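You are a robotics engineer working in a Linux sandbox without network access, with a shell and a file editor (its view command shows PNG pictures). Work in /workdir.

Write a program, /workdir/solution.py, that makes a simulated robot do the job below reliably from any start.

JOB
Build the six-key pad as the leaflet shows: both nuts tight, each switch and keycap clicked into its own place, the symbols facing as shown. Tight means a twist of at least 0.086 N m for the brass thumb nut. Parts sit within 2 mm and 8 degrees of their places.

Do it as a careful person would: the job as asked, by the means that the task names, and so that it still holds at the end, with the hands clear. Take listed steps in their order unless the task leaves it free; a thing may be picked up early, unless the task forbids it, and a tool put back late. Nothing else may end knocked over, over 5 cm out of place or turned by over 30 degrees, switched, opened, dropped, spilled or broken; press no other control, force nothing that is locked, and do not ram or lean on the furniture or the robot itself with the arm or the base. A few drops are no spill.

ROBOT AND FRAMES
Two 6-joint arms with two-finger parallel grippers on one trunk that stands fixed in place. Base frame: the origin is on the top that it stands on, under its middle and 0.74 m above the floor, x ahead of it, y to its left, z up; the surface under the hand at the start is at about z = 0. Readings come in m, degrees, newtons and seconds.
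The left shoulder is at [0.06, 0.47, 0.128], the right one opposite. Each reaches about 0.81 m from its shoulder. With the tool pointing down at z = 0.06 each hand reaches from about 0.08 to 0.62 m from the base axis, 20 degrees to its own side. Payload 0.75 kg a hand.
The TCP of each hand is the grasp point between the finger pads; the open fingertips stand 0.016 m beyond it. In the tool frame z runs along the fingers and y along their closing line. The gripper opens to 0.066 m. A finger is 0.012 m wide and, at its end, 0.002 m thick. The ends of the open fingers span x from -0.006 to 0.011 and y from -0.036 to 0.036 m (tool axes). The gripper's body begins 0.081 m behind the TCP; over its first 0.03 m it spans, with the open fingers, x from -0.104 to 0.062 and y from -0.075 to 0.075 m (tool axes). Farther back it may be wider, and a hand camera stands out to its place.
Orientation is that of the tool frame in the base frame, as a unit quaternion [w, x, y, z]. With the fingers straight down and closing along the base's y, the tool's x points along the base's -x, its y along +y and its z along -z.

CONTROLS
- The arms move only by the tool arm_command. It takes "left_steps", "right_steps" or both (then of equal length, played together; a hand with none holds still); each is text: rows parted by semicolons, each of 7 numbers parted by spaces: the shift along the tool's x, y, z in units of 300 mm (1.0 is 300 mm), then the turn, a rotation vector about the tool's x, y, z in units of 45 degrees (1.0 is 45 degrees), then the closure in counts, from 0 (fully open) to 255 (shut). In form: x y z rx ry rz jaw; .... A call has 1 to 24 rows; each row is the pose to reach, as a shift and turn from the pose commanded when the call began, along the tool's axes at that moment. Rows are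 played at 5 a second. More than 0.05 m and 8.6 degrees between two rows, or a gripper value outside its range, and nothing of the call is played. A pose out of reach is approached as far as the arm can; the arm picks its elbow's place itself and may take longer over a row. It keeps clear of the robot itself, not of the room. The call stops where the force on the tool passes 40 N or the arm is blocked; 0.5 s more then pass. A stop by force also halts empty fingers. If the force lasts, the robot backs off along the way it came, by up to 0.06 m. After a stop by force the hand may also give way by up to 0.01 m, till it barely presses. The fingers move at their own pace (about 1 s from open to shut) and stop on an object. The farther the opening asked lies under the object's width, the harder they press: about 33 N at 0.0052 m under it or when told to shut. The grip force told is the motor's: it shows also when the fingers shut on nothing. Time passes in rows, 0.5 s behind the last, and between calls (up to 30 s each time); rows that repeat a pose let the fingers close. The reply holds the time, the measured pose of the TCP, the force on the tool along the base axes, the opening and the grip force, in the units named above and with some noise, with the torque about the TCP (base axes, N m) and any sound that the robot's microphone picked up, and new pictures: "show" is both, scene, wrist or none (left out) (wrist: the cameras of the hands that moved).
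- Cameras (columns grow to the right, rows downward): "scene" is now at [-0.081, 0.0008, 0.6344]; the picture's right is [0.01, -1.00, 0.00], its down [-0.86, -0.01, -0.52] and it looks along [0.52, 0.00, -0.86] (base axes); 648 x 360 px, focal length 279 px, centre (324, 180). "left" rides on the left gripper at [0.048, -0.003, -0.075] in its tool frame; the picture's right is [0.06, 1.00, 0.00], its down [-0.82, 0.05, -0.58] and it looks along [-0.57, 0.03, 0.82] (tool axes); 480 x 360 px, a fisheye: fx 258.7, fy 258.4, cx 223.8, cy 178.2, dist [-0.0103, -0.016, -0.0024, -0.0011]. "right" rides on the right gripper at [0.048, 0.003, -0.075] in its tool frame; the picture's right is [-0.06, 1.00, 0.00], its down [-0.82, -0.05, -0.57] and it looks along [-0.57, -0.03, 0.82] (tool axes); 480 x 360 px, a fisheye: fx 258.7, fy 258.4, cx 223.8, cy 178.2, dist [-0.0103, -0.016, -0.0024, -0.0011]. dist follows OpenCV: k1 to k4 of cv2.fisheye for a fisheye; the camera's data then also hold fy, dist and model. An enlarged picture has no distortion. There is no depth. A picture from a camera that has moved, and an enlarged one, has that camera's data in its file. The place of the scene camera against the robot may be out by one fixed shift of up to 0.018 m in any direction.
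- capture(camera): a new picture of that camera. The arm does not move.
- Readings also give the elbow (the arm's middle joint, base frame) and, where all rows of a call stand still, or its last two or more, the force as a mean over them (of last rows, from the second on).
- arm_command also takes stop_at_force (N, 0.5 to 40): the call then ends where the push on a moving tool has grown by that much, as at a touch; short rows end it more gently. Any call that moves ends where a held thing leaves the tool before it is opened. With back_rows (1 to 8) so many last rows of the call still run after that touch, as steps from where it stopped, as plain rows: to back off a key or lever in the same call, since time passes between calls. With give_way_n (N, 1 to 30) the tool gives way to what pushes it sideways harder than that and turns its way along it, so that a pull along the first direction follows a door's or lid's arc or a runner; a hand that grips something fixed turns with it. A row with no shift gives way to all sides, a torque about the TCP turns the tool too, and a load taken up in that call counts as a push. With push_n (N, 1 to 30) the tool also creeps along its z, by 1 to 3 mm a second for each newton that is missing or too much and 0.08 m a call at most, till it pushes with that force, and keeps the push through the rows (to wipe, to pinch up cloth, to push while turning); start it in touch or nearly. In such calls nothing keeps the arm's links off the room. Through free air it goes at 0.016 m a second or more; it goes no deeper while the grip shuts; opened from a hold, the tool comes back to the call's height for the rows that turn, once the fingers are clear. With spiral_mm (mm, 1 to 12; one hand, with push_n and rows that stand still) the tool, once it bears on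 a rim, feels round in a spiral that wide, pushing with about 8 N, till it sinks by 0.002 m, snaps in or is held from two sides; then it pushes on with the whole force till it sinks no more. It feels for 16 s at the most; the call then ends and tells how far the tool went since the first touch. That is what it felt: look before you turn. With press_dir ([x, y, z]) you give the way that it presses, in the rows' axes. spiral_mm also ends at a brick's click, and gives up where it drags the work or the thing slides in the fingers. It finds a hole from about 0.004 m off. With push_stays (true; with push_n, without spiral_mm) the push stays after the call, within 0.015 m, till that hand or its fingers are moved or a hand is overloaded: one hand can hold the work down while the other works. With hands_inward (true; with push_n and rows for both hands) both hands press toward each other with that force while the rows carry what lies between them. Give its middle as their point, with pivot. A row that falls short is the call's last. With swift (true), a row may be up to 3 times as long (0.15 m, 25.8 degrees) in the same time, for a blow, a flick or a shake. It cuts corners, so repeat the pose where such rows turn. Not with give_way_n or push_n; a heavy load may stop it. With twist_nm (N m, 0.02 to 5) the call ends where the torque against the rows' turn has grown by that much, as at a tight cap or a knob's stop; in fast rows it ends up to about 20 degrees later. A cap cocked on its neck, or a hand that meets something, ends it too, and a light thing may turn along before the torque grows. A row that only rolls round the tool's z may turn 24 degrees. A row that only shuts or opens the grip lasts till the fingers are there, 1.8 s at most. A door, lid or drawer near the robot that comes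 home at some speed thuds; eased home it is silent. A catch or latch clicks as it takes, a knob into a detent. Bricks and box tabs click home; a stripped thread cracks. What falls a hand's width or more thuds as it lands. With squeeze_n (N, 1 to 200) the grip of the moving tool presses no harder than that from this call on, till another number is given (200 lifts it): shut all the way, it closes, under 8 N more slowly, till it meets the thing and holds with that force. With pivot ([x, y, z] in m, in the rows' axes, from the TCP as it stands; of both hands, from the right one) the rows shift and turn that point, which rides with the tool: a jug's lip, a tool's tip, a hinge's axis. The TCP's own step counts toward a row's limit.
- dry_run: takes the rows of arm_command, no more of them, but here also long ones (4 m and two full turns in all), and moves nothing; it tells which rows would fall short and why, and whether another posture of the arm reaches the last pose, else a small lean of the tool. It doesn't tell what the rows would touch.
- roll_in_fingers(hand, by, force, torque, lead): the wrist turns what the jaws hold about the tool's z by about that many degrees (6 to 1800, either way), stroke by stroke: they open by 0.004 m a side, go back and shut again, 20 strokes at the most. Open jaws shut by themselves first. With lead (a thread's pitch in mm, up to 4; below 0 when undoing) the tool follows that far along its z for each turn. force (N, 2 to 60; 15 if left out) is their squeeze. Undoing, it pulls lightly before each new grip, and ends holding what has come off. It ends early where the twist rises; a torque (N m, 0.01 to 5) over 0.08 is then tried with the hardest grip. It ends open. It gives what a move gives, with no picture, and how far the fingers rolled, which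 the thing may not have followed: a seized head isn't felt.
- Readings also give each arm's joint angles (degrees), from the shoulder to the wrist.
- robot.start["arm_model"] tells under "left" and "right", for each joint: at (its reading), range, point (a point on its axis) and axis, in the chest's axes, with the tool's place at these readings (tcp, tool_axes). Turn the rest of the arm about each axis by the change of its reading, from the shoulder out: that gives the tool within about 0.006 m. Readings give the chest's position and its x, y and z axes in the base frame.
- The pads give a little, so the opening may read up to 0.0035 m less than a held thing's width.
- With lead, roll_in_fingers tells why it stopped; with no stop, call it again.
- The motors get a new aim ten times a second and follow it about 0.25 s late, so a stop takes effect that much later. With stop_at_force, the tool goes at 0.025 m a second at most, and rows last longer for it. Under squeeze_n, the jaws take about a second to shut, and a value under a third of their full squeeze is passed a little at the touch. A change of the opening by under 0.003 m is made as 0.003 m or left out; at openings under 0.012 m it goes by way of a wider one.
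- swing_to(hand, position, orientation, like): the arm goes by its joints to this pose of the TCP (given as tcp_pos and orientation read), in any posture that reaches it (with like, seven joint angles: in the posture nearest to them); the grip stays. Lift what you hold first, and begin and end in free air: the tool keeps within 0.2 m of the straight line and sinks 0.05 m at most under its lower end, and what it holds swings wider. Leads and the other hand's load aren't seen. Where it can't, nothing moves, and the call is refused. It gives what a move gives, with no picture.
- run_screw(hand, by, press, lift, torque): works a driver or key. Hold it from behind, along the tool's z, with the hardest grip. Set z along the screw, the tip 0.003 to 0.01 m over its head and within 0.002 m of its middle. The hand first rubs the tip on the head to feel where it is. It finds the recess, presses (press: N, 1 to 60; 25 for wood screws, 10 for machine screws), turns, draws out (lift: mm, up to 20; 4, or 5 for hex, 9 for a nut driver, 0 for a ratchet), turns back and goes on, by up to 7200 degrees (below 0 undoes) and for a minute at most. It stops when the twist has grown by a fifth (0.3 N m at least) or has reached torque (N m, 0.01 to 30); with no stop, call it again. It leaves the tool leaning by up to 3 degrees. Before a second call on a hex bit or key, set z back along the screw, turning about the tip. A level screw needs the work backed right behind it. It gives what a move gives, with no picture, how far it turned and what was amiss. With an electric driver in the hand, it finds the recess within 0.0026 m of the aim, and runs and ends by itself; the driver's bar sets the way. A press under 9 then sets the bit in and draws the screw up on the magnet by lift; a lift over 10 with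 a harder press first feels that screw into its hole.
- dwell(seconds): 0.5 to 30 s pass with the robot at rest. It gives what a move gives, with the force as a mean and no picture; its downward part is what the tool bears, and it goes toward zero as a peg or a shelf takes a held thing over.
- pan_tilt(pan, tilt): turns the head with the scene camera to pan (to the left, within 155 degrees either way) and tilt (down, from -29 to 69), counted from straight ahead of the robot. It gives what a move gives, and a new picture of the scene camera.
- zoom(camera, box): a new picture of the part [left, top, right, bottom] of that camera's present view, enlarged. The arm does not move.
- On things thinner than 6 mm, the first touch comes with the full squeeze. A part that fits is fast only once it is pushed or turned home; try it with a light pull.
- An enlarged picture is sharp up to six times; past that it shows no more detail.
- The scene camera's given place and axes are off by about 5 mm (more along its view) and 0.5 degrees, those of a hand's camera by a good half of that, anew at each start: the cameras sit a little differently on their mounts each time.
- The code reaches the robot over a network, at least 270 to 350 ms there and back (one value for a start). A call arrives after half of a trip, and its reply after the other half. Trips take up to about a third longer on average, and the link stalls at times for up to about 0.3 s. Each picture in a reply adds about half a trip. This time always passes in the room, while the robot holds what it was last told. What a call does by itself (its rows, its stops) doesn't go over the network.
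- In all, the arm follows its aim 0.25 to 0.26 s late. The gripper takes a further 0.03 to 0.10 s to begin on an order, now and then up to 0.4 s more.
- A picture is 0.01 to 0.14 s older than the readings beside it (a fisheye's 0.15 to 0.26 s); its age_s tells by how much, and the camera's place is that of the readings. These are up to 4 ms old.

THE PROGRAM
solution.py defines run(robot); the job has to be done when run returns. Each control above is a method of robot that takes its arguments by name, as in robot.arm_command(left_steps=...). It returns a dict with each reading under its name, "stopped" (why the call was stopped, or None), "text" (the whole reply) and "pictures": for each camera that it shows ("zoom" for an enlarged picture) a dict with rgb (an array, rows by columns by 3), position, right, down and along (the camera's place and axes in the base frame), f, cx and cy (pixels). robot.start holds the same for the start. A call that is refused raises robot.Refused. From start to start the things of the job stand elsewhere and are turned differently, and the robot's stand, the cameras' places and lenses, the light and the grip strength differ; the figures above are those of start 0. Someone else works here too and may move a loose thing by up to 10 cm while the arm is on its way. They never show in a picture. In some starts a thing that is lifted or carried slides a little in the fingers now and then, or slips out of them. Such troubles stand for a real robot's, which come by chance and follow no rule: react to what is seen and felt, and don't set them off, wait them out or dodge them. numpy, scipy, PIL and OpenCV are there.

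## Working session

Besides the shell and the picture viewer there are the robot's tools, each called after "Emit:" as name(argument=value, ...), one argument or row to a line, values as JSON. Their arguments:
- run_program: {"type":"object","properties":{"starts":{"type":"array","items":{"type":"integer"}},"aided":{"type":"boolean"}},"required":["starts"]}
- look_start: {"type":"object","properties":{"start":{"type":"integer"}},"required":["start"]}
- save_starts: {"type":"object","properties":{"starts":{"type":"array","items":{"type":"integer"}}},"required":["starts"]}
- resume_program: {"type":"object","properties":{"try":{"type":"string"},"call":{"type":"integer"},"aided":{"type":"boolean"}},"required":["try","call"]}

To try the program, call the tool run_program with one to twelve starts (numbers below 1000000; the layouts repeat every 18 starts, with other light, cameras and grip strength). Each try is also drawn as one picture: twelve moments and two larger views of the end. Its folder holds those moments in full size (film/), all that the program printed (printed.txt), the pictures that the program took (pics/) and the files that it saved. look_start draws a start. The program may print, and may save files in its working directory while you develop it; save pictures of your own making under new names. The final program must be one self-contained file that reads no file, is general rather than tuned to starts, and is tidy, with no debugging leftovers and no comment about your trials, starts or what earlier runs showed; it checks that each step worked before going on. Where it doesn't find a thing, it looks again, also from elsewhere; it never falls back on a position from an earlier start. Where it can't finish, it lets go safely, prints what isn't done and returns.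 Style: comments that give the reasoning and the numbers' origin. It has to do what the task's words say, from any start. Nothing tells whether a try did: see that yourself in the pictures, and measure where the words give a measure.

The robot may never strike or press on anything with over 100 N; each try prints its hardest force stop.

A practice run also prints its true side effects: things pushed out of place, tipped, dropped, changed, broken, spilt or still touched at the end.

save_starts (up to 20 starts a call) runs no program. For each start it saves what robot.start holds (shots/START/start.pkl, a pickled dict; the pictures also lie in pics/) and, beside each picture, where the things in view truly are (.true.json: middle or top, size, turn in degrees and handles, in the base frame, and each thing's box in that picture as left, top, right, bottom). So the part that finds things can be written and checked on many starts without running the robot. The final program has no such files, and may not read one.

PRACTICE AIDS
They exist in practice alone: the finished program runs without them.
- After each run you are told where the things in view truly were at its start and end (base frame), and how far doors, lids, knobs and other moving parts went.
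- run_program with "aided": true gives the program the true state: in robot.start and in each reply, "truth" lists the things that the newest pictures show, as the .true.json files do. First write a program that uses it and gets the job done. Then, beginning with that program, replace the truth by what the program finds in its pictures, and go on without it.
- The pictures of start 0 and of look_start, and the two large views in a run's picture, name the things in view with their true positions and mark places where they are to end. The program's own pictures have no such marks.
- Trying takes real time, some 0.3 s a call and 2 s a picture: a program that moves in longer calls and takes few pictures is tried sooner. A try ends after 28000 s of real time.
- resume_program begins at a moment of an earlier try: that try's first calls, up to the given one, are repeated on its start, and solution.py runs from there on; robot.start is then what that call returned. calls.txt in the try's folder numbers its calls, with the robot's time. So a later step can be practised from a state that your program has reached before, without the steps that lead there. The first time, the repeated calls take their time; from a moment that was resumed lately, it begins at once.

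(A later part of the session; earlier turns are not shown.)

Emit:
run_program(
  starts=[100,101,102,104,105,106,107,109,111,113,114,117],
  aided=true,
)

```text
start 100: the program ran to its end; ended at 3271 s after 2055 calls; force stops 0; side effects: none; picture: runs/039_start100/film.png
truly, at the start (base frame, m): keypad base middle [0.308, 0.095, 0.016], turned -90.0 degrees; keypad circuit board middle [0.367, 0.305, 0.016], turned -90.0 degrees; switch plate middle [0.402, -0.097, 0.003], turned -85.0 degrees; brass thumb nut middle [0.384, 0.106, 0.006], turned 49.0 degrees; brass thumb nut middle [0.419, 0.19, 0.006], turned -56.0 degrees; red key switch middle [0.119, 0.34, 0.008], turned 75.0 degrees; yellow key switch middle [0.305, 0.261, 0.008], turned -94.0 degrees; blue key switch middle [0.224, 0.023, 0.008], turned -158.0 degrees; brown key switch middle [0.101, 0.073, 0.008], turned 113.0 degrees; green key switch middle [0.039, 0.155, 0.008], turned -86.0 degrees; purple key switch middle [0.179, 0.414, 0.008], turned 82.0 degrees; white keycap middle [0.322, -0.048, 0.006], turned 170.0 degrees; teal keycap middle [0.269, -0.132, 0.006], turned 174.0 degrees; grey keycap middle [0.361, -0.284, 0.006], turned -32.0 degrees; orange keycap middle [0.042, -0.145, 0.006], turned 21.0 degrees; black keycap middle [0.178, -0.117, 0.006], turned -114.0 degrees
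truly, at the end (base frame, m): keypad base middle [0.306, 0.097, 0.016], turned -89.0 degrees; keypad circuit board middle [0.315, 0.097, 0.021], turned -89.0 degrees; switch plate middle [0.306, 0.097, 0.023], turned -89.0 degrees; brass thumb nut middle [0.305, 0.172, 0.032], turned 169.0 degrees; brass thumb nut middle [0.308, 0.022, 0.032], turned 63.0 degrees; purple key switch middle [0.307, 0.049, 0.027], turned 91.0 degrees; white keycap middle [0.305, 0.144, 0.037], turned -89.0 degrees; teal keycap middle [0.305, 0.125, 0.037], turned -89.0 degrees; grey keycap middle [0.306, 0.106, 0.037], turned -89.0 degrees; orange keycap middle [0.306, 0.087, 0.037], turned 1.0 degrees; black keycap middle [0.306, 0.068, 0.037], turned -89.0 degrees; pink keycap middle [0.191, 0.007, 0.008], turned -150.0 degrees
2521s The pink keycap: stopped in row 11 (left hand): the held thing left the tool; the commanded pose is now the measured one.
2574s The pink keycap: the fingers do not get round it.
2779s The pink keycap: there is no place to put it down.
2852s The pink keycap: there is no place to put it down.
3000s The pink keycap: there is no place to put it down.
3073s The pink keycap: there is no place to put it down.
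3228s The pink keycap: there is no place to put it down.
3260s Giving up: the pink keycap cannot be fitted.
3260s Not fitted: pink keycap.
sim 3260 s, real 4435 s, cpu 513 s, calls 2054

start 101: the program ran to its end; ended at 2642 s after 1581 calls; force stops 0; side effects: none; picture: runs/039_start101/film.png
truly, at the start (base frame, m): keypad base middle [0.295, 0.007, 0.016], turned -113.0 degrees; keypad circuit board middle [0.352, 0.29, 0.014], turned -97.0 degrees; switch plate middle [0.428, -0.2, 0.003], turned -102.0 degrees; brass thumb nut middle [0.428, -0.03, 0.006], turned 93.0 degrees; brass thumb nut middle [0.141, 0.179, 0.006], turned 35.0 degrees; red key switch middle [0.185, 0.335, 0.008], turned -174.0 degrees; yellow key switch middle [0.337, 0.166, 0.008], turned 180.0 degrees; blue key switch middle [0.124, 0.267, 0.008], turned -176.0 degrees; brown key switch middle [0.025, 0.252, 0.008], turned 135.0 degrees; green key switch middle [0.416, 0.119, 0.008], turned -100.0 degrees; purple key switch middle [0.154, 0.102, 0.008], turned -33.0 degrees; white keycap middle [0.184, -0.268, 0.006], turned 67.0 degrees; teal keycap middle [0.248, -0.272, 0.006], turned 32.0 degrees; grey keycap middle [0.165, -0.21, 0.006], turned -41.0 degrees; orange keycap middle [0.182, 0.026, 0.006], turned -13.0 degrees; black keycap middle [0.182, -0.123, 0.006], turned 119.0 degrees
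truly, at the end (base frame, m): keypad base middle [0.293, 0.005, 0.016], turned -112.0 degrees; keypad circuit board middle [0.301, 0.001, 0.021], turned -112.0 degrees; switch plate middle [0.293, 0.005, 0.023], turned -112.0 degrees; brass thumb nut middle [0.265, -0.065, 0.032], turned -104.0 degrees; brass thumb nut middle [0.322, 0.074, 0.032], turned 175.0 degrees; red key switch middle [0.311, 0.049, 0.027], turned 68.0 degrees; yellow key switch middle [0.304, 0.031, 0.027], turned 68.0 degrees; blue key switch middle [0.297, 0.014, 0.027], turned 68.0 degrees; brown key switch middle [0.29, -0.004, 0.027], turned 68.0 degrees; green key switch middle [0.282, -0.021, 0.027], turned -113.0 degrees; purple key switch middle [0.275, -0.039, 0.027], turned 68.0 degrees; white keycap middle [0.311, 0.049, 0.037], turned -112.0 degrees; teal keycap middle [0.304, 0.031, 0.037], turned -113.0 degrees; grey keycap middle [0.297, 0.014, 0.037], turned -112.0 degrees; orange keycap middle [0.29, -0.004, 0.037], turned -22.0 degrees; black keycap middle [0.282, -0.021, 0.037], turned 68.0 degrees
2641s The pad is built.
sim 2641 s, real 3731 s, cpu 359 s, calls 1580

start 102: the program ran to its end; ended at 3903 s after 2367 calls; force stops 1, the hardest at 43 N; side effects: none; picture: runs/039_start102/film.png
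truly, at the start (base frame, m): keypad base middle [0.177, 0.006, 0.016], turned -175.0 degrees; keypad circuit board middle [0.366, 0.277, 0.016], turned -76.0 degrees; switch plate middle [0.36, -0.222, 0.017], turned -89.0 degrees; brass thumb nut middle [0.307, -0.022, 0.006], turned 119.0 degrees; brass thumb nut middle [0.147, 0.151, 0.006], turned 54.0 degrees; red key switch middle [0.133, 0.364, 0.008], turned -118.0 degrees; yellow key switch middle [0.119, 0.311, 0.008], turned 156.0 degrees; blue key switch middle [0.389, 0.091, 0.008], turned 24.0 degrees; brown key switch middle [0.23, 0.136, 0.008], turned 80.0 degrees; green key switch middle [0.152, 0.114, 0.008], turned 96.0 degrees; purple key switch middle [0.348, 0.13, 0.008], turned -68.0 degrees; white keycap middle [0.368, -0.085, 0.006], turned 38.0 degrees; teal keycap middle [0.201, -0.217, 0.006], turned -85.0 degrees; grey keycap middle [0.427, -0.066, 0.006], turned 117.0 degrees; orange keycap middle [0.144, -0.212, 0.006], turned -60.0 degrees; black keycap middle [0.162, -0.15, 0.006], turned -17.0 degrees
truly, at the end (base frame, m): keypad base middle [0.204, -0.136, 0.016], turned -126.0 degrees; keypad circuit board middle [0.211, -0.141, 0.021], turned -126.0 degrees; switch plate middle [0.204, -0.136, 0.023], turned -126.0 degrees; brass thumb nut middle [0.16, -0.197, 0.032], turned 157.0 degrees; brass thumb nut middle [0.248, -0.076, 0.032], turned -93.0 degrees; red key switch middle [0.232, -0.098, 0.027], turned -126.0 degrees; yellow key switch middle [0.22, -0.113, 0.027], turned -126.0 degrees; blue key switch middle [0.209, -0.128, 0.027], turned 54.0 degrees; brown key switch middle [0.198, -0.144, 0.027], turned -126.0 degrees; green key switch middle [0.187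, -0.159, 0.027], turned -126.0 degrees; purple key switch middle [0.175, -0.174, 0.027], turned -126.0 degrees; white keycap middle [0.232, -0.098, 0.037], turned -126.0 degrees; teal keycap middle [0.22, -0.113, 0.037], turned -126.0 degrees; grey keycap middle [0.209, -0.128, 0.037], turned -126.0 degrees; orange keycap middle [0.198, -0.144, 0.037], turned -36.0 degrees; black keycap middle [0.187, -0.159, 0.037], turned -126.0 degrees
2443s The grey keycap: the fingers do not get round it.
2580s The orange keycap: the fingers do not get round it.
3447s The white keycap: the pad does not show around its seat.
3531s The white keycap: it is not home.
3619s The green switch: neither hand can get at it.
3800s The green switch: no camera shows the green switch.
stopped early; mounted 9
sim 3903 s, real 5431 s, cpu 769 s, calls 2364

start 104: the program ran to its end; ended at 3904 s after 2272 calls; force stops 1, the hardest at 55 N; side effects: none; picture: runs/039_start104/film.png
truly, at the start (base frame, m): keypad base middle [0.28, -0.069, 0.016], turned 4.0 degrees; keypad circuit board middle [0.362, 0.144, 0.016], turned -95.0 degrees; switch plate middle [0.39, -0.278, 0.013], turned -102.0 degrees; brass thumb nut middle [0.41, -0.086, 0.006], turned 136.0 degrees; brass thumb nut middle [0.199, -0.162, 0.006], turned 96.0 degrees; red key switch middle [0.113, 0.166, 0.008], turned -47.0 degrees; yellow key switch middle [0.199, 0.271, 0.008], turned 149.0 degrees; blue key switch middle [0.11, 0.079, 0.008], turned -88.0 degrees; brown key switch middle [0.11, 0.016, 0.008], turned -169.0 degrees; green key switch middle [0.465, 0.297, 0.008], turned -88.0 degrees; purple key switch middle [0.251, 0.088, 0.008], turned -7.0 degrees; white keycap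 middle [0.119, -0.242, 0.006], turned 161.0 degrees; teal keycap middle [0.166, 0.006, 0.006], turned 81.0 degrees; grey keycap middle [0.422, 0.063, 0.006], turned -16.0 degrees; orange keycap middle [0.277, -0.383, 0.006], turned 79.0 degrees; black keycap middle [0.269, -0.306, 0.006], turned -56.0 degrees
truly, at the end (base frame, m): keypad base middle [0.194, -0.114, 0.016], turned -150.0 degrees; keypad circuit board middle [0.199, -0.121, 0.021], turned -150.0 degrees; switch plate middle [0.195, -0.114, 0.023], turned -150.0 degrees; brass thumb nut middle [0.259, -0.076, 0.032], turned 137.0 degrees; brass thumb nut middle [0.129, -0.151, 0.032], turned 93.0 degrees; red key switch middle [0.236, -0.09, 0.027], turned -150.0 degrees; yellow key switch middle [0.219, -0.099, 0.027], turned -150.0 degrees; blue key switch middle [0.203, -0.109, 0.027], turned 30.0 degrees; brown key switch middle [0.187, -0.118, 0.027], turned 30.0 degrees; green key switch middle [0.17, -0.128, 0.027], turned -60.0 degrees; purple key switch middle [0.154, -0.138, 0.027], turned -150.0 degrees; white keycap middle [0.236, -0.09, 0.037], turned -149.0 degrees; teal keycap middle [0.219, -0.099, 0.037], turned -150.0 degrees; grey keycap middle [0.203, -0.109, 0.037], turned -150.0 degrees; orange keycap middle [0.187, -0.118, 0.037], turned -60.0 degrees; black keycap middle [0.17, -0.128, 0.037], turned 30.0 degrees
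253s The circuit board: a straight move leaves the arm's reach.
3070s The orange keycap: the pad does not show around its seat.
3159s The orange keycap: it is not home.
3228s The green switch: neither hand can get at it.
3402s The green switch: no camera shows the green switch.
3513s The green switch: it does not show between the fingers.
3730s The green switch: no camera shows the green switch.
stopped early; mounted 9
sim 3903 s, real 5544 s, cpu 960 s, calls 2271

start 105: the program ran to its end; ended at 3928 s after 2259 calls; force stops 0; side effects: none; picture: runs/039_start105/film.png
truly, at the start (base frame, m): keypad base middle [0.265, 0.011, 0.016], turned -88.0 degrees; keypad circuit board middle [0.36, 0.226, 0.016], turned -91.0 degrees; switch plate middle [0.348, -0.218, 0.017], turned -89.0 degrees; brass thumb nut middle [0.435, -0.025, 0.006], turned 0.0 degrees; brass thumb nut middle [0.355, -0.023, 0.006], turned 155.0 degrees; red key switch middle [0.169, 0.346, 0.008], turned -101.0 degrees; yellow key switch middle [0.19, 0.146, 0.008], turned -99.0 degrees; blue key switch middle [0.341, 0.387, 0.008], turned 75.0 degrees; brown key switch middle [0.179, -0.024, 0.008], turned 49.0 degrees; green key switch middle [0.371, 0.08, 0.008], turned 54.0 degrees; purple key switch middle [0.416, 0.201, 0.008], turned -38.0 degrees; white keycap middle [0.225, -0.154, 0.006], turned 2.0 degrees; teal keycap middle [0.17, -0.273, 0.006], turned -116.0 degrees; grey keycap middle [0.207, -0.227, 0.006], turned -130.0 degrees; orange keycap middle [0.388, -0.095, 0.006], turned -50.0 degrees; black keycap middle [0.132, 0.075, 0.006], turned 134.0 degrees
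truly, at the end (base frame, m): keypad base middle [0.263, 0.012, 0.016], turned -88.0 degrees; keypad circuit board middle [0.273, 0.011, 0.021], turned -88.0 degrees; switch plate middle [0.264, 0.011, 0.023], turned -89.0 degrees; brass thumb nut middle [0.265, -0.063, 0.032], turned 151.0 degrees; brass thumb nut middle [0.261, 0.086, 0.032], turned -62.0 degrees; red key switch middle [0.262, 0.059, 0.027], turned 91.0 degrees; brown key switch middle [0.264, 0.001, 0.027], turned 92.0 degrees; green key switch middle [0.264, -0.018, 0.027], turned 91.0 degrees; purple key switch middle [0.265, -0.037, 0.027], turned -88.0 degrees; white keycap middle [0.262, 0.059, 0.037], turned -89.0 degrees; teal keycap middle [0.263, 0.04, 0.037], turned -88.0 degrees; grey keycap middle [0.263, 0.02, 0.037], turned -88.0 degrees; orange keycap middle [0.264, 0.001, 0.037], turned 1.0 degrees; black keycap middle [0.264, -0.018, 0.037], turned 92.0 degrees; pink keycap middle [0.265, -0.037, 0.037], turned -178.0 degrees; leaflet middle [0.59, -0.034, 0.133], turned -92.0 degrees
stopped early; mounted 15
sim 3927 s, real 5790 s, cpu 1219 s, calls 2258

start 106: the program ran to its end; ended at 3106 s after 1878 calls; force stops 0; side effects: none; picture: runs/039_start106/film.png
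truly, at the start (base frame, m): keypad base middle [0.298, -0.034, 0.016], turned -93.0 degrees; keypad circuit board middle [0.368, 0.225, 0.016], turned -85.0 degrees; switch plate middle [0.308, -0.288, 0.003], turned -84.0 degrees; brass thumb nut middle [0.398, -0.104, 0.006], turned -26.0 degrees; brass thumb nut middle [0.167, 0.054, 0.006], turned 82.0 degrees; red key switch middle [0.104, -0.06, 0.008], turned -46.0 degrees; yellow key switch middle [0.38, 0.021, 0.008], turned -125.0 degrees; blue key switch middle [0.125, 0.257, 0.008], turned 45.0 degrees; brown key switch middle [0.417, 0.097, 0.008], turned -48.0 degrees; green key switch middle [0.452, 0.153, 0.008], turned -54.0 degrees; purple key switch middle [0.376, -0.063, 0.008], turned -149.0 degrees; white keycap middle [0.197, -0.267, 0.006], turned -106.0 degrees; teal keycap middle [0.223, -0.053, 0.006], turned -124.0 degrees; grey keycap middle [0.24, -0.211, 0.006], turned -27.0 degrees; orange keycap middle [0.428, -0.009, 0.006], turned -72.0 degrees; black keycap middle [0.435, -0.113, 0.006], turned 88.0 degrees
truly, at the end (base frame, m): keypad base middle [0.295, -0.035, 0.016], turned -92.0 degrees; keypad circuit board middle [0.304, -0.034, 0.021], turned -92.0 degrees; switch plate middle [0.295, -0.034, 0.023], turned -92.0 degrees; brass thumb nut middle [0.292, -0.11, 0.032], turned 146.0 degrees; brass thumb nut middle [0.297, 0.04, 0.032], turned -100.0 degrees; yellow key switch middle [0.296, -0.006, 0.027], turned -92.0 degrees; blue key switch middle [0.295, -0.025, 0.027], turned -92.0 degrees; brown key switch middle [0.295, -0.044, 0.027], turned 88.0 degrees; green key switch middle [0.294, -0.063, 0.027], turned -92.0 degrees; purple key switch middle [0.293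, -0.082, 0.027], turned -92.0 degrees; white keycap middle [0.297, 0.013, 0.037], turned -92.0 degrees; teal keycap middle [0.296, -0.006, 0.037], turned -92.0 degrees; grey keycap middle [0.295, -0.025, 0.037], turned -92.0 degrees; orange keycap middle [0.295, -0.044, 0.037], turned -2.0 degrees; black keycap middle [0.294, -0.063, 0.037], turned 88.0 degrees; pink keycap middle [0.293, -0.082, 0.037], turned 178.0 degrees
2668s The orange keycap: it does not go in.
3105s The pad is built.
sim 3105 s, real 4852 s, cpu 467 s, calls 1877

start 107: the program ran to its end; ended at 2655 s after 1596 calls; force stops 0; side effects: none; picture: runs/039_start107/film.png
truly, at the start (base frame, m): keypad base middle [0.294, -0.076, 0.016], turned -83.0 degrees; keypad circuit board middle [0.367, 0.155, 0.016], turned -90.0 degrees; switch plate middle [0.376, -0.325, 0.017], turned -96.0 degrees; brass thumb nut middle [0.209, -0.096, 0.006], turned 59.0 degrees; brass thumb nut middle [0.152, -0.271, 0.006], turned 170.0 degrees; red key switch middle [0.438, -0.03, 0.008], turned -152.0 degrees; yellow key switch middle [0.426, 0.242, 0.008], turned -19.0 degrees; blue key switch middle [0.457, 0.17, 0.008], turned 165.0 degrees; brown key switch middle [0.421, 0.068, 0.008], turned 169.0 degrees; green key switch middle [0.308, 0.063, 0.008], turned 35.0 degrees; purple key switch middle [0.416, -0.08, 0.008], turned -10.0 degrees; white keycap middle [0.194, -0.139, 0.006], turned 54.0 degrees; teal keycap middle [0.17, -0.202, 0.006], turned -18.0 degrees; grey keycap middle [0.214, -0.219, 0.006], turned -28.0 degrees; orange keycap middle [0.381, -0.001, 0.006], turned 67.0 degrees; black keycap middle [0.447, -0.339, 0.006], turned -39.0 degrees
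truly, at the end (base frame, m): keypad base middle [0.292, -0.079, 0.016], turned -82.0 degrees; keypad circuit board middle [0.302, -0.077, 0.021], turned -82.0 degrees; switch plate middle [0.293, -0.079, 0.023], turned -82.0 degrees; brass thumb nut middle [0.282, -0.005, 0.032], turned -143.0 degrees; brass thumb nut middle [0.302, -0.153, 0.032], turned -38.0 degrees; blue key switch middle [0.291, -0.069, 0.027], turned 8.0 degrees; brown key switch middle [0.294, -0.088, 0.027], turned 98.0 degrees; green key switch middle [0.297, -0.107, 0.027], turned 98.0 degrees; purple key switch middle [0.299, -0.126, 0.027], turned -82.0 degrees; white keycap middle [0.286, -0.032, 0.037], turned -82.0 degrees; teal keycap middle [0.289, -0.05, 0.037], turned -82.0 degrees; grey keycap middle [0.291, -0.069, 0.037], turned -82.0 degrees; orange keycap middle [0.294, -0.088, 0.037], turned 98.0 degrees; black keycap middle [0.297, -0.107, 0.037], turned 98.0 degrees; pink keycap middle [0.299, -0.126, 0.037], turned 98.0 degrees
2655s The pad is built.
sim 2655 s, real 4062 s, cpu 569 s, calls 1595

start 109: the program ran to its end; ended at 2092 s after 1260 calls; force stops 0; side effects: none; picture: runs/039_start109/film.png
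truly, at the start (base frame, m): keypad base middle [0.311, 0.003, 0.016], turned -94.0 degrees; keypad circuit board middle [0.383, 0.235, 0.016], turned -97.0 degrees; switch plate middle [0.358, -0.255, 0.017], turned -90.0 degrees; brass thumb nut middle [0.112, -0.05, 0.006], turned -175.0 degrees; brass thumb nut middle [0.175, -0.257, 0.006], turned 85.0 degrees; red key switch middle [0.397, 0.003, 0.008], turned -158.0 degrees; yellow key switch middle [0.126, 0.226, 0.008], turned -118.0 degrees; blue key switch middle [0.127, 0.34, 0.008], turned 106.0 degrees; brown key switch middle [0.083, 0.28, 0.008], turned -15.0 degrees; green key switch middle [0.164, 0.153, 0.008], turned -76.0 degrees; purple key switch middle [0.204, -0.137, 0.008], turned 96.0 degrees; white keycap middle [0.186, 0.02, 0.006], turned -123.0 degrees; teal keycap middle [0.268, -0.28, 0.006], turned 120.0 degrees; grey keycap middle [0.388, -0.083, 0.006], turned -154.0 degrees; orange keycap middle [0.4, -0.123, 0.006], turned 174.0 degrees; black keycap middle [0.28, -0.208, 0.006], turned -99.0 degrees
truly, at the end (base frame, m): keypad base middle [0.311, 0.005, 0.016], turned -93.0 degrees; keypad circuit board middle [0.32, 0.005, 0.021], turned -93.0 degrees; switch plate middle [0.311, 0.005, 0.023], turned -93.0 degrees; brass thumb nut middle [0.306, -0.07, 0.032], turned -52.0 degrees; brass thumb nut middle [0.315, 0.08, 0.032], turned -55.0 degrees; red key switch middle [0.314, 0.053, 0.027], turned -93.0 degrees; yellow key switch middle [0.313, 0.034, 0.027], turned 87.0 degrees; blue key switch middle [0.312, 0.015, 0.027], turned 87.0 degrees; brown key switch middle [0.311, -0.004, 0.03], turned -95.0 degrees; purple key switch middle [0.204, -0.137, 0.008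], turned 96.0 degrees; white keycap middle [0.186, 0.02, 0.006], turned -123.0 degrees; teal keycap middle [0.268, -0.28, 0.006], turned 120.0 degrees; grey keycap middle [0.388, -0.083, 0.006], turned -154.0 degrees; orange keycap middle [0.4, -0.123, 0.006], turned 174.0 degrees; black keycap middle [0.28, -0.208, 0.006], turned -99.0 degrees; pink keycap middle [0.387, -0.039, 0.006], turned 99.0 degrees
1651s The brown switch: stopped in row 1 (left hand): the held thing left the tool; the commanded pose is now the measured one.
1676s The brown switch: neither hand can get at it.
1725s The brown switch: neither hand can get at it.
1781s The brown switch: row 1 steps farther than a row can; nothing moved.
1935s The brown switch: it is not where it was last seen.
1992s The brown switch: row 1 steps farther than a row can; nothing moved.
2077s The brown switch: row 1 steps farther than a row can; nothing moved.
2083s Giving up: the brown switch cannot be fitted.
2083s Not fitted: brown switch, green switch, purple switch, white keycap, teal keycap, grey keycap, orange keycap, black keycap, pink keycap.
sim 2083 s, real 2812 s, cpu 279 s, calls 1255

start 111: the program ran to its end; ended at 1528 s after 955 calls; force stops 0; side effects: none; picture: runs/039_start111/film.png
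truly, at the start (base frame, m): keypad base middle [0.258, -0.043, 0.016], turned -87.0 degrees; keypad circuit board middle [0.428, 0.202, 0.004], turned -74.0 degrees; switch plate middle [0.366, -0.273, 0.017], turned -99.0 degrees; brass thumb nut middle [0.368, 0.032, 0.006], turned -26.0 degrees; brass thumb nut middle [0.147, -0.058, 0.006], turned -70.0 degrees; red key switch middle [0.101, 0.086, 0.008], turned -51.0 degrees; yellow key switch middle [0.291, 0.297, 0.008], turned 61.0 degrees; blue key switch middle [0.165, -0.149, 0.008], turned -128.0 degrees; brown key switch middle [0.177, 0.332, 0.008], turned -108.0 degrees; green key switch middle [0.09, 0.138, 0.008], turned 26.0 degrees; purple key switch middle [0.429, -0.052, 0.008], turned 106.0 degrees; white keycap middle [0.404, -0.099, 0.006], turned 12.0 degrees; teal keycap middle [0.129, -0.353, 0.006], turned -56.0 degrees; grey keycap middle [0.298, -0.342, 0.006], turned 158.0 degrees; orange keycap middle [0.301, -0.207, 0.006], turned -108.0 degrees; black keycap middle [0.175, -0.009, 0.006], turned 133.0 degrees
truly, at the end (base frame, m): keypad base middle [0.256, -0.042, 0.016], turned -87.0 degrees; keypad circuit board middle [0.265, -0.042, 0.021], turned -87.0 degrees; switch plate middle [0.256, -0.043, 0.023], turned -87.0 degrees; brass thumb nut middle [0.252, 0.032, 0.032], turned 129.0 degrees; brass thumb nut middle [0.26, -0.117, 0.032], turned 71.0 degrees; red key switch middle [0.254, 0.005, 0.03], turned 93.0 degrees; yellow key switch middle [0.291, 0.297, 0.008], turned 61.0 degrees; blue key switch middle [0.165, -0.149, 0.008], turned -128.0 degrees; brown key switch middle [0.177, 0.332, 0.008], turned -108.0 degrees; green key switch middle [0.09, 0.138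, 0.008], turned 26.0 degrees; purple key switch middle [0.429, -0.052, 0.008], turned 106.0 degrees; white keycap middle [0.404, -0.099, 0.006], turned 12.0 degrees; teal keycap middle [0.129, -0.353, 0.006], turned -56.0 degrees; grey keycap middle [0.298, -0.342, 0.006], turned 158.0 degrees; orange keycap middle [0.301, -0.207, 0.006], turned -108.0 degrees; black keycap middle [0.175, -0.009, 0.006], turned 133.0 degrees
252s The switch plate: stopped in row 2 (right hand): the held thing left the tool; the commanded pose is now the measured one.
1044s The red switch: the fingers do not get round it.
1091s The red switch: the fingers do not get round it.
1151s The red switch: the fingers do not get round it.
1201s The red switch: the fingers do not get round it.
1261s The red switch: the fingers do not get round it.
1382s The red switch: stopped in row 1 (left hand): the held thing left the tool; the commanded pose is now the measured one.
1508s The red switch: it is not where it was last seen.
1517s Giving up: the red switch cannot be fitted.
1517s Not fitted: red switch, yellow switch, blue switch, brown switch, green switch, purple switch, white keycap, teal keycap, grey keycap, orange keycap, 
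sim 1517 s, real 2115 s, cpu 178 s, calls 954

start 113: the program ran to its end; ended at 1493 s after 873 calls; force stops 0; side effects: none; picture: runs/039_start113/film.png
truly, at the start (base frame, m): keypad base middle [0.193, -0.103, 0.016], turned 78.0 degrees; keypad circuit board middle [0.305, 0.072, 0.014], turned -88.0 degrees; switch plate middle [0.27, -0.358, 0.01], turned -95.0 degrees; brass thumb nut middle [0.365, -0.364, 0.006], turned -49.0 degrees; brass thumb nut middle [0.393, -0.114, 0.006], turned 65.0 degrees; red key switch middle [0.044, -0.064, 0.008], turned -175.0 degrees; yellow key switch middle [0.125, 0.254, 0.008], turned 11.0 degrees; blue key switch middle [0.247, 0.26, 0.008], turned -157.0 degrees; brown key switch middle [0.09, 0.08, 0.008], turned -118.0 degrees; green key switch middle [0.398, 0.127, 0.008], turned -128.0 degrees; purple key switch middle [0.401, 0.029, 0.008], turned -90.0 degrees; white keycap middle [0.034, -0.144, 0.006], turned -179.0 degrees; teal keycap middle [0.089, 0.013, 0.006], turned -73.0 degrees; grey keycap middle [0.254, -0.231, 0.006], turned -100.0 degrees; orange keycap middle [0.077, -0.156, 0.006], turned -31.0 degrees; black keycap middle [0.354, -0.085, 0.006], turned -163.0 degrees
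truly, at the end (base frame, m): keypad base middle [0.191, -0.105, 0.016], turned 79.0 degrees; keypad circuit board middle [0.183, -0.104, 0.021], turned 79.0 degrees; switch plate middle [0.192, -0.106, 0.023], turned 79.0 degrees; brass thumb nut middle [0.206, -0.031, 0.032], turned 162.0 degrees; brass thumb nut middle [0.177, -0.179, 0.032], turned -102.0 degrees; red key switch middle [0.044, -0.064, 0.008], turned -175.0 degrees; yellow key switch middle [0.125, 0.254, 0.008], turned 11.0 degrees; blue key switch middle [0.247, 0.26, 0.008], turned -157.0 degrees; brown key switch middle [0.09, 0.08, 0.008], turned -118.0 degrees; green key switch middle [0.398, 0.127, 0.008], turned -128.0 degrees; purple key switch middle [0.401, 0.029, 0.008], turned -90.0 degrees; white keycap middle [0.034, -0.144, 0.006], turned -179.0 degrees; teal keycap middle [0.089, 0.013, 0.006], turned -73.0 degrees; grey keycap middle [0.254, -0.231, 0.006], turned -100.0 degrees; orange keycap middle [0.077, -0.156, 0.006], turned -31.0 degrees; black keycap middle [0.354, -0.085, 0.006], turned -163.0 degrees
221s The switch plate: a pose is out of reach.
232s The switch plate: a pose is out of reach.
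253s The switch plate: a pose is out of reach.
262s The switch plate: a pose is out of reach.
283s The switch plate: a pose is out of reach.
1089s The red switch: the fingers do not get round it.
1150s The red switch: the fingers do not get round it.
1220s The red switch: the fingers do not get round it.
1281s The red switch: the fingers do not get round it.
1346s The red switch: the fingers do not get round it.
1406s The red switch: the fingers do not get round it.
1472s The red switch: the fingers do not get round it.
1486s Giving up: the red switch cannot be fitted.
1486s Not fitted: red switch, yellow switch, blue switch, brown switch, green switch, purple switch, white keycap, teal keycap, grey keycap, orange keycap, 
sim 1486 s, real 2029 s, cpu 156 s, calls 871

start 114: the program ran to its end; ended at 2601 s after 1595 calls; force stops 0; side effects: none; picture: runs/039_start114/film.png
truly, at the start (base frame, m): keypad base middle [0.312, 0.134, 0.016], turned 14.0 degrees; keypad circuit board middle [0.36, 0.318, 0.016], turned -90.0 degrees; switch plate middle [0.315, -0.192, 0.003], turned -87.0 degrees; brass thumb nut middle [0.247, 0.026, 0.006], turned -158.0 degrees; brass thumb nut middle [0.119, 0.175, 0.006], turned -67.0 degrees; red key switch middle [0.252, -0.098, 0.008], turned 130.0 degrees; yellow key switch middle [0.109, 0.317, 0.008], turned -101.0 degrees; brown key switch middle [0.414, 0.004, 0.008], turned -58.0 degrees; green key switch middle [0.051, 0.107, 0.008], turned -139.0 degrees; purple key switch middle [0.163, 0.3, 0.008], turned -128.0 degrees; white keycap middle [0.178, 0.053, 0.006], turned -162.0 degrees; teal keycap middle [0.259, -0.143, 0.006], turned -127.0 degrees; grey keycap middle [0.31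, -0.008, 0.006], turned -22.0 degrees; orange keycap middle [0.138, -0.191, 0.006], turned 65.0 degrees; black keycap middle [0.197, 0.012, 0.006], turned -29.0 degrees; pink keycap middle [0.424, -0.122, 0.006], turned 152.0 degrees
truly, at the end (base frame, m): keypad base middle [0.311, 0.135, 0.016], turned 15.0 degrees; keypad circuit board middle [0.308, 0.144, 0.021], turned 15.0 degrees; switch plate middle [0.311, 0.136, 0.023], turned 15.0 degrees; brass thumb nut middle [0.384, 0.154, 0.032], turned 17.0 degrees; brass thumb nut middle [0.239, 0.116, 0.032], turned 108.0 degrees; red key switch middle [0.265, 0.124, 0.027], turned 15.0 degrees; yellow key switch middle [0.283, 0.128, 0.027], turned -165.0 degrees; blue key switch middle [0.301, 0.133, 0.027], turned -165.0 degrees; brown key switch middle [0.32, 0.138, 0.027], turned 105.0 degrees; green key switch middle [0.338, 0.143, 0.027], turned -165.0 degrees; purple key switch middle [0.357, 0.148, 0.027], turned 15.0 degrees; white keycap middle [0.265, 0.124, 0.037], turned 15.0 degrees; teal keycap middle [0.283, 0.128, 0.037], turned 15.0 degrees; grey keycap middle [0.301, 0.133, 0.037], turned 15.0 degrees; orange keycap middle [0.32, 0.138, 0.037], turned -165.0 degrees; black keycap middle [0.338, 0.143, 0.037], turned 15.0 degrees
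2600s The pad is built.
sim 2600 s, real 3712 s, cpu 436 s, calls 1594

start 117: the program ran to its end; ended at 913 s after 609 calls; force stops 0; side effects: none; picture: runs/039_start117/film.png
truly, at the start (base frame, m): keypad base middle [0.273, 0.075, 0.016], turned -90.0 degrees; keypad circuit board middle [0.332, 0.358, 0.016], turned -84.0 degrees; switch plate middle [0.378, -0.169, 0.017], turned -90.0 degrees; brass thumb nut middle [0.173, 0.361, 0.006], turned -132.0 degrees; brass thumb nut middle [0.234, -0.163, 0.006], turned 49.0 degrees; red key switch middle [0.133, 0.119, 0.008], turned 160.0 degrees; yellow key switch middle [0.175, 0.151, 0.008], turned 61.0 degrees; blue key switch middle [0.423, 0.143, 0.008], turned 112.0 degrees; brown key switch middle [0.141, 0.198, 0.008], turned 156.0 degrees; green key switch middle [0.346, 0.171, 0.008], turned 172.0 degrees; purple key switch middle [0.097, 0.202, 0.008], turned 115.0 degrees; white keycap middle [0.193, -0.125, 0.006], turned 93.0 degrees; teal keycap middle [0.376, 0.032, 0.006], turned 149.0 degrees; grey keycap middle [0.163, -0.251, 0.006], turned 140.0 degrees; orange keycap middle [0.439, 0.043, 0.006], turned -175.0 degrees; black keycap middle [0.189, -0.074, 0.006], turned 109.0 degrees
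truly, at the end (base frame, m): keypad base middle [0.273, 0.075, 0.016], turned -90.0 degrees; keypad circuit board middle [0.282, 0.075, 0.021], turned -90.0 degrees; switch plate middle [0.273, 0.075, 0.023], turned -90.0 degrees; brass thumb nut middle [0.273, 0.15, 0.034], turned -87.0 degrees; brass thumb nut middle [0.234, -0.163, 0.006], turned 49.0 degrees; red key switch middle [0.133, 0.119, 0.008], turned 160.0 degrees; yellow key switch middle [0.175, 0.151, 0.008], turned 61.0 degrees; blue key switch middle [0.423, 0.143, 0.008], turned 112.0 degrees; brown key switch middle [0.141, 0.198, 0.008], turned 156.0 degrees; green key switch middle [0.346, 0.171, 0.008], turned 172.0 degrees; purple key switch middle [0.097, 0.202, 0.008], turned 115.0 degrees; white keycap middle [0.193, -0.125, 0.006], turned 93.0 degrees; teal keycap middle [0.376, 0.032, 0.006], turned 149.0 degrees; grey keycap middle [0.163, -0.251, 0.006], turned 140.0 degrees; orange keycap middle [0.439, 0.043, 0.006], turned -175.0 degrees; black keycap middle [0.189, -0.074, 0.006], turned 109.0 degrees
220s The switch plate: stopped in row 4 (right hand): the held thing left the tool; the commanded pose is now the measured one.
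529s The left thumb nut: the fingers do not get round it.
579s The left thumb nut: the fingers do not get round it.
708s The left thumb nut: the fingers do not get round it.
739s The left thumb nut: it is not where it was last seen.
782s The left thumb nut: it is not where it was last seen.
822s The left thumb nut: neither hand can get at it.
887s The left thumb nut: it is not where it was last seen.
904s Giving up: the left thumb nut cannot be fitted.
904s Not fitted: left thumb nut, right thumb nut, red switch, yellow switch, blue switch, brown switch, green switch, purple switch, white keycap, teal key
sim 904 s, real 1094 s, cpu 125 s, calls 608
```

```bash
cd /workdir; ls; wc -l src/*.py
```

```text
dev
mont.py
pics
runs
shots
solution.py
src
start0
    95 src/a_geometry.py
   263 src/b_shapes.py
   228 src/c_vision.py
    70 src/d_arm.py
   206 src/e_things.py
   303 src/f_survey.py
   339 src/g_hand.py
   208 src/h_plan.py
   181 src/i_sight.py
   211 src/j_skills.py
   244 src/k_job.py
  2348 total
```

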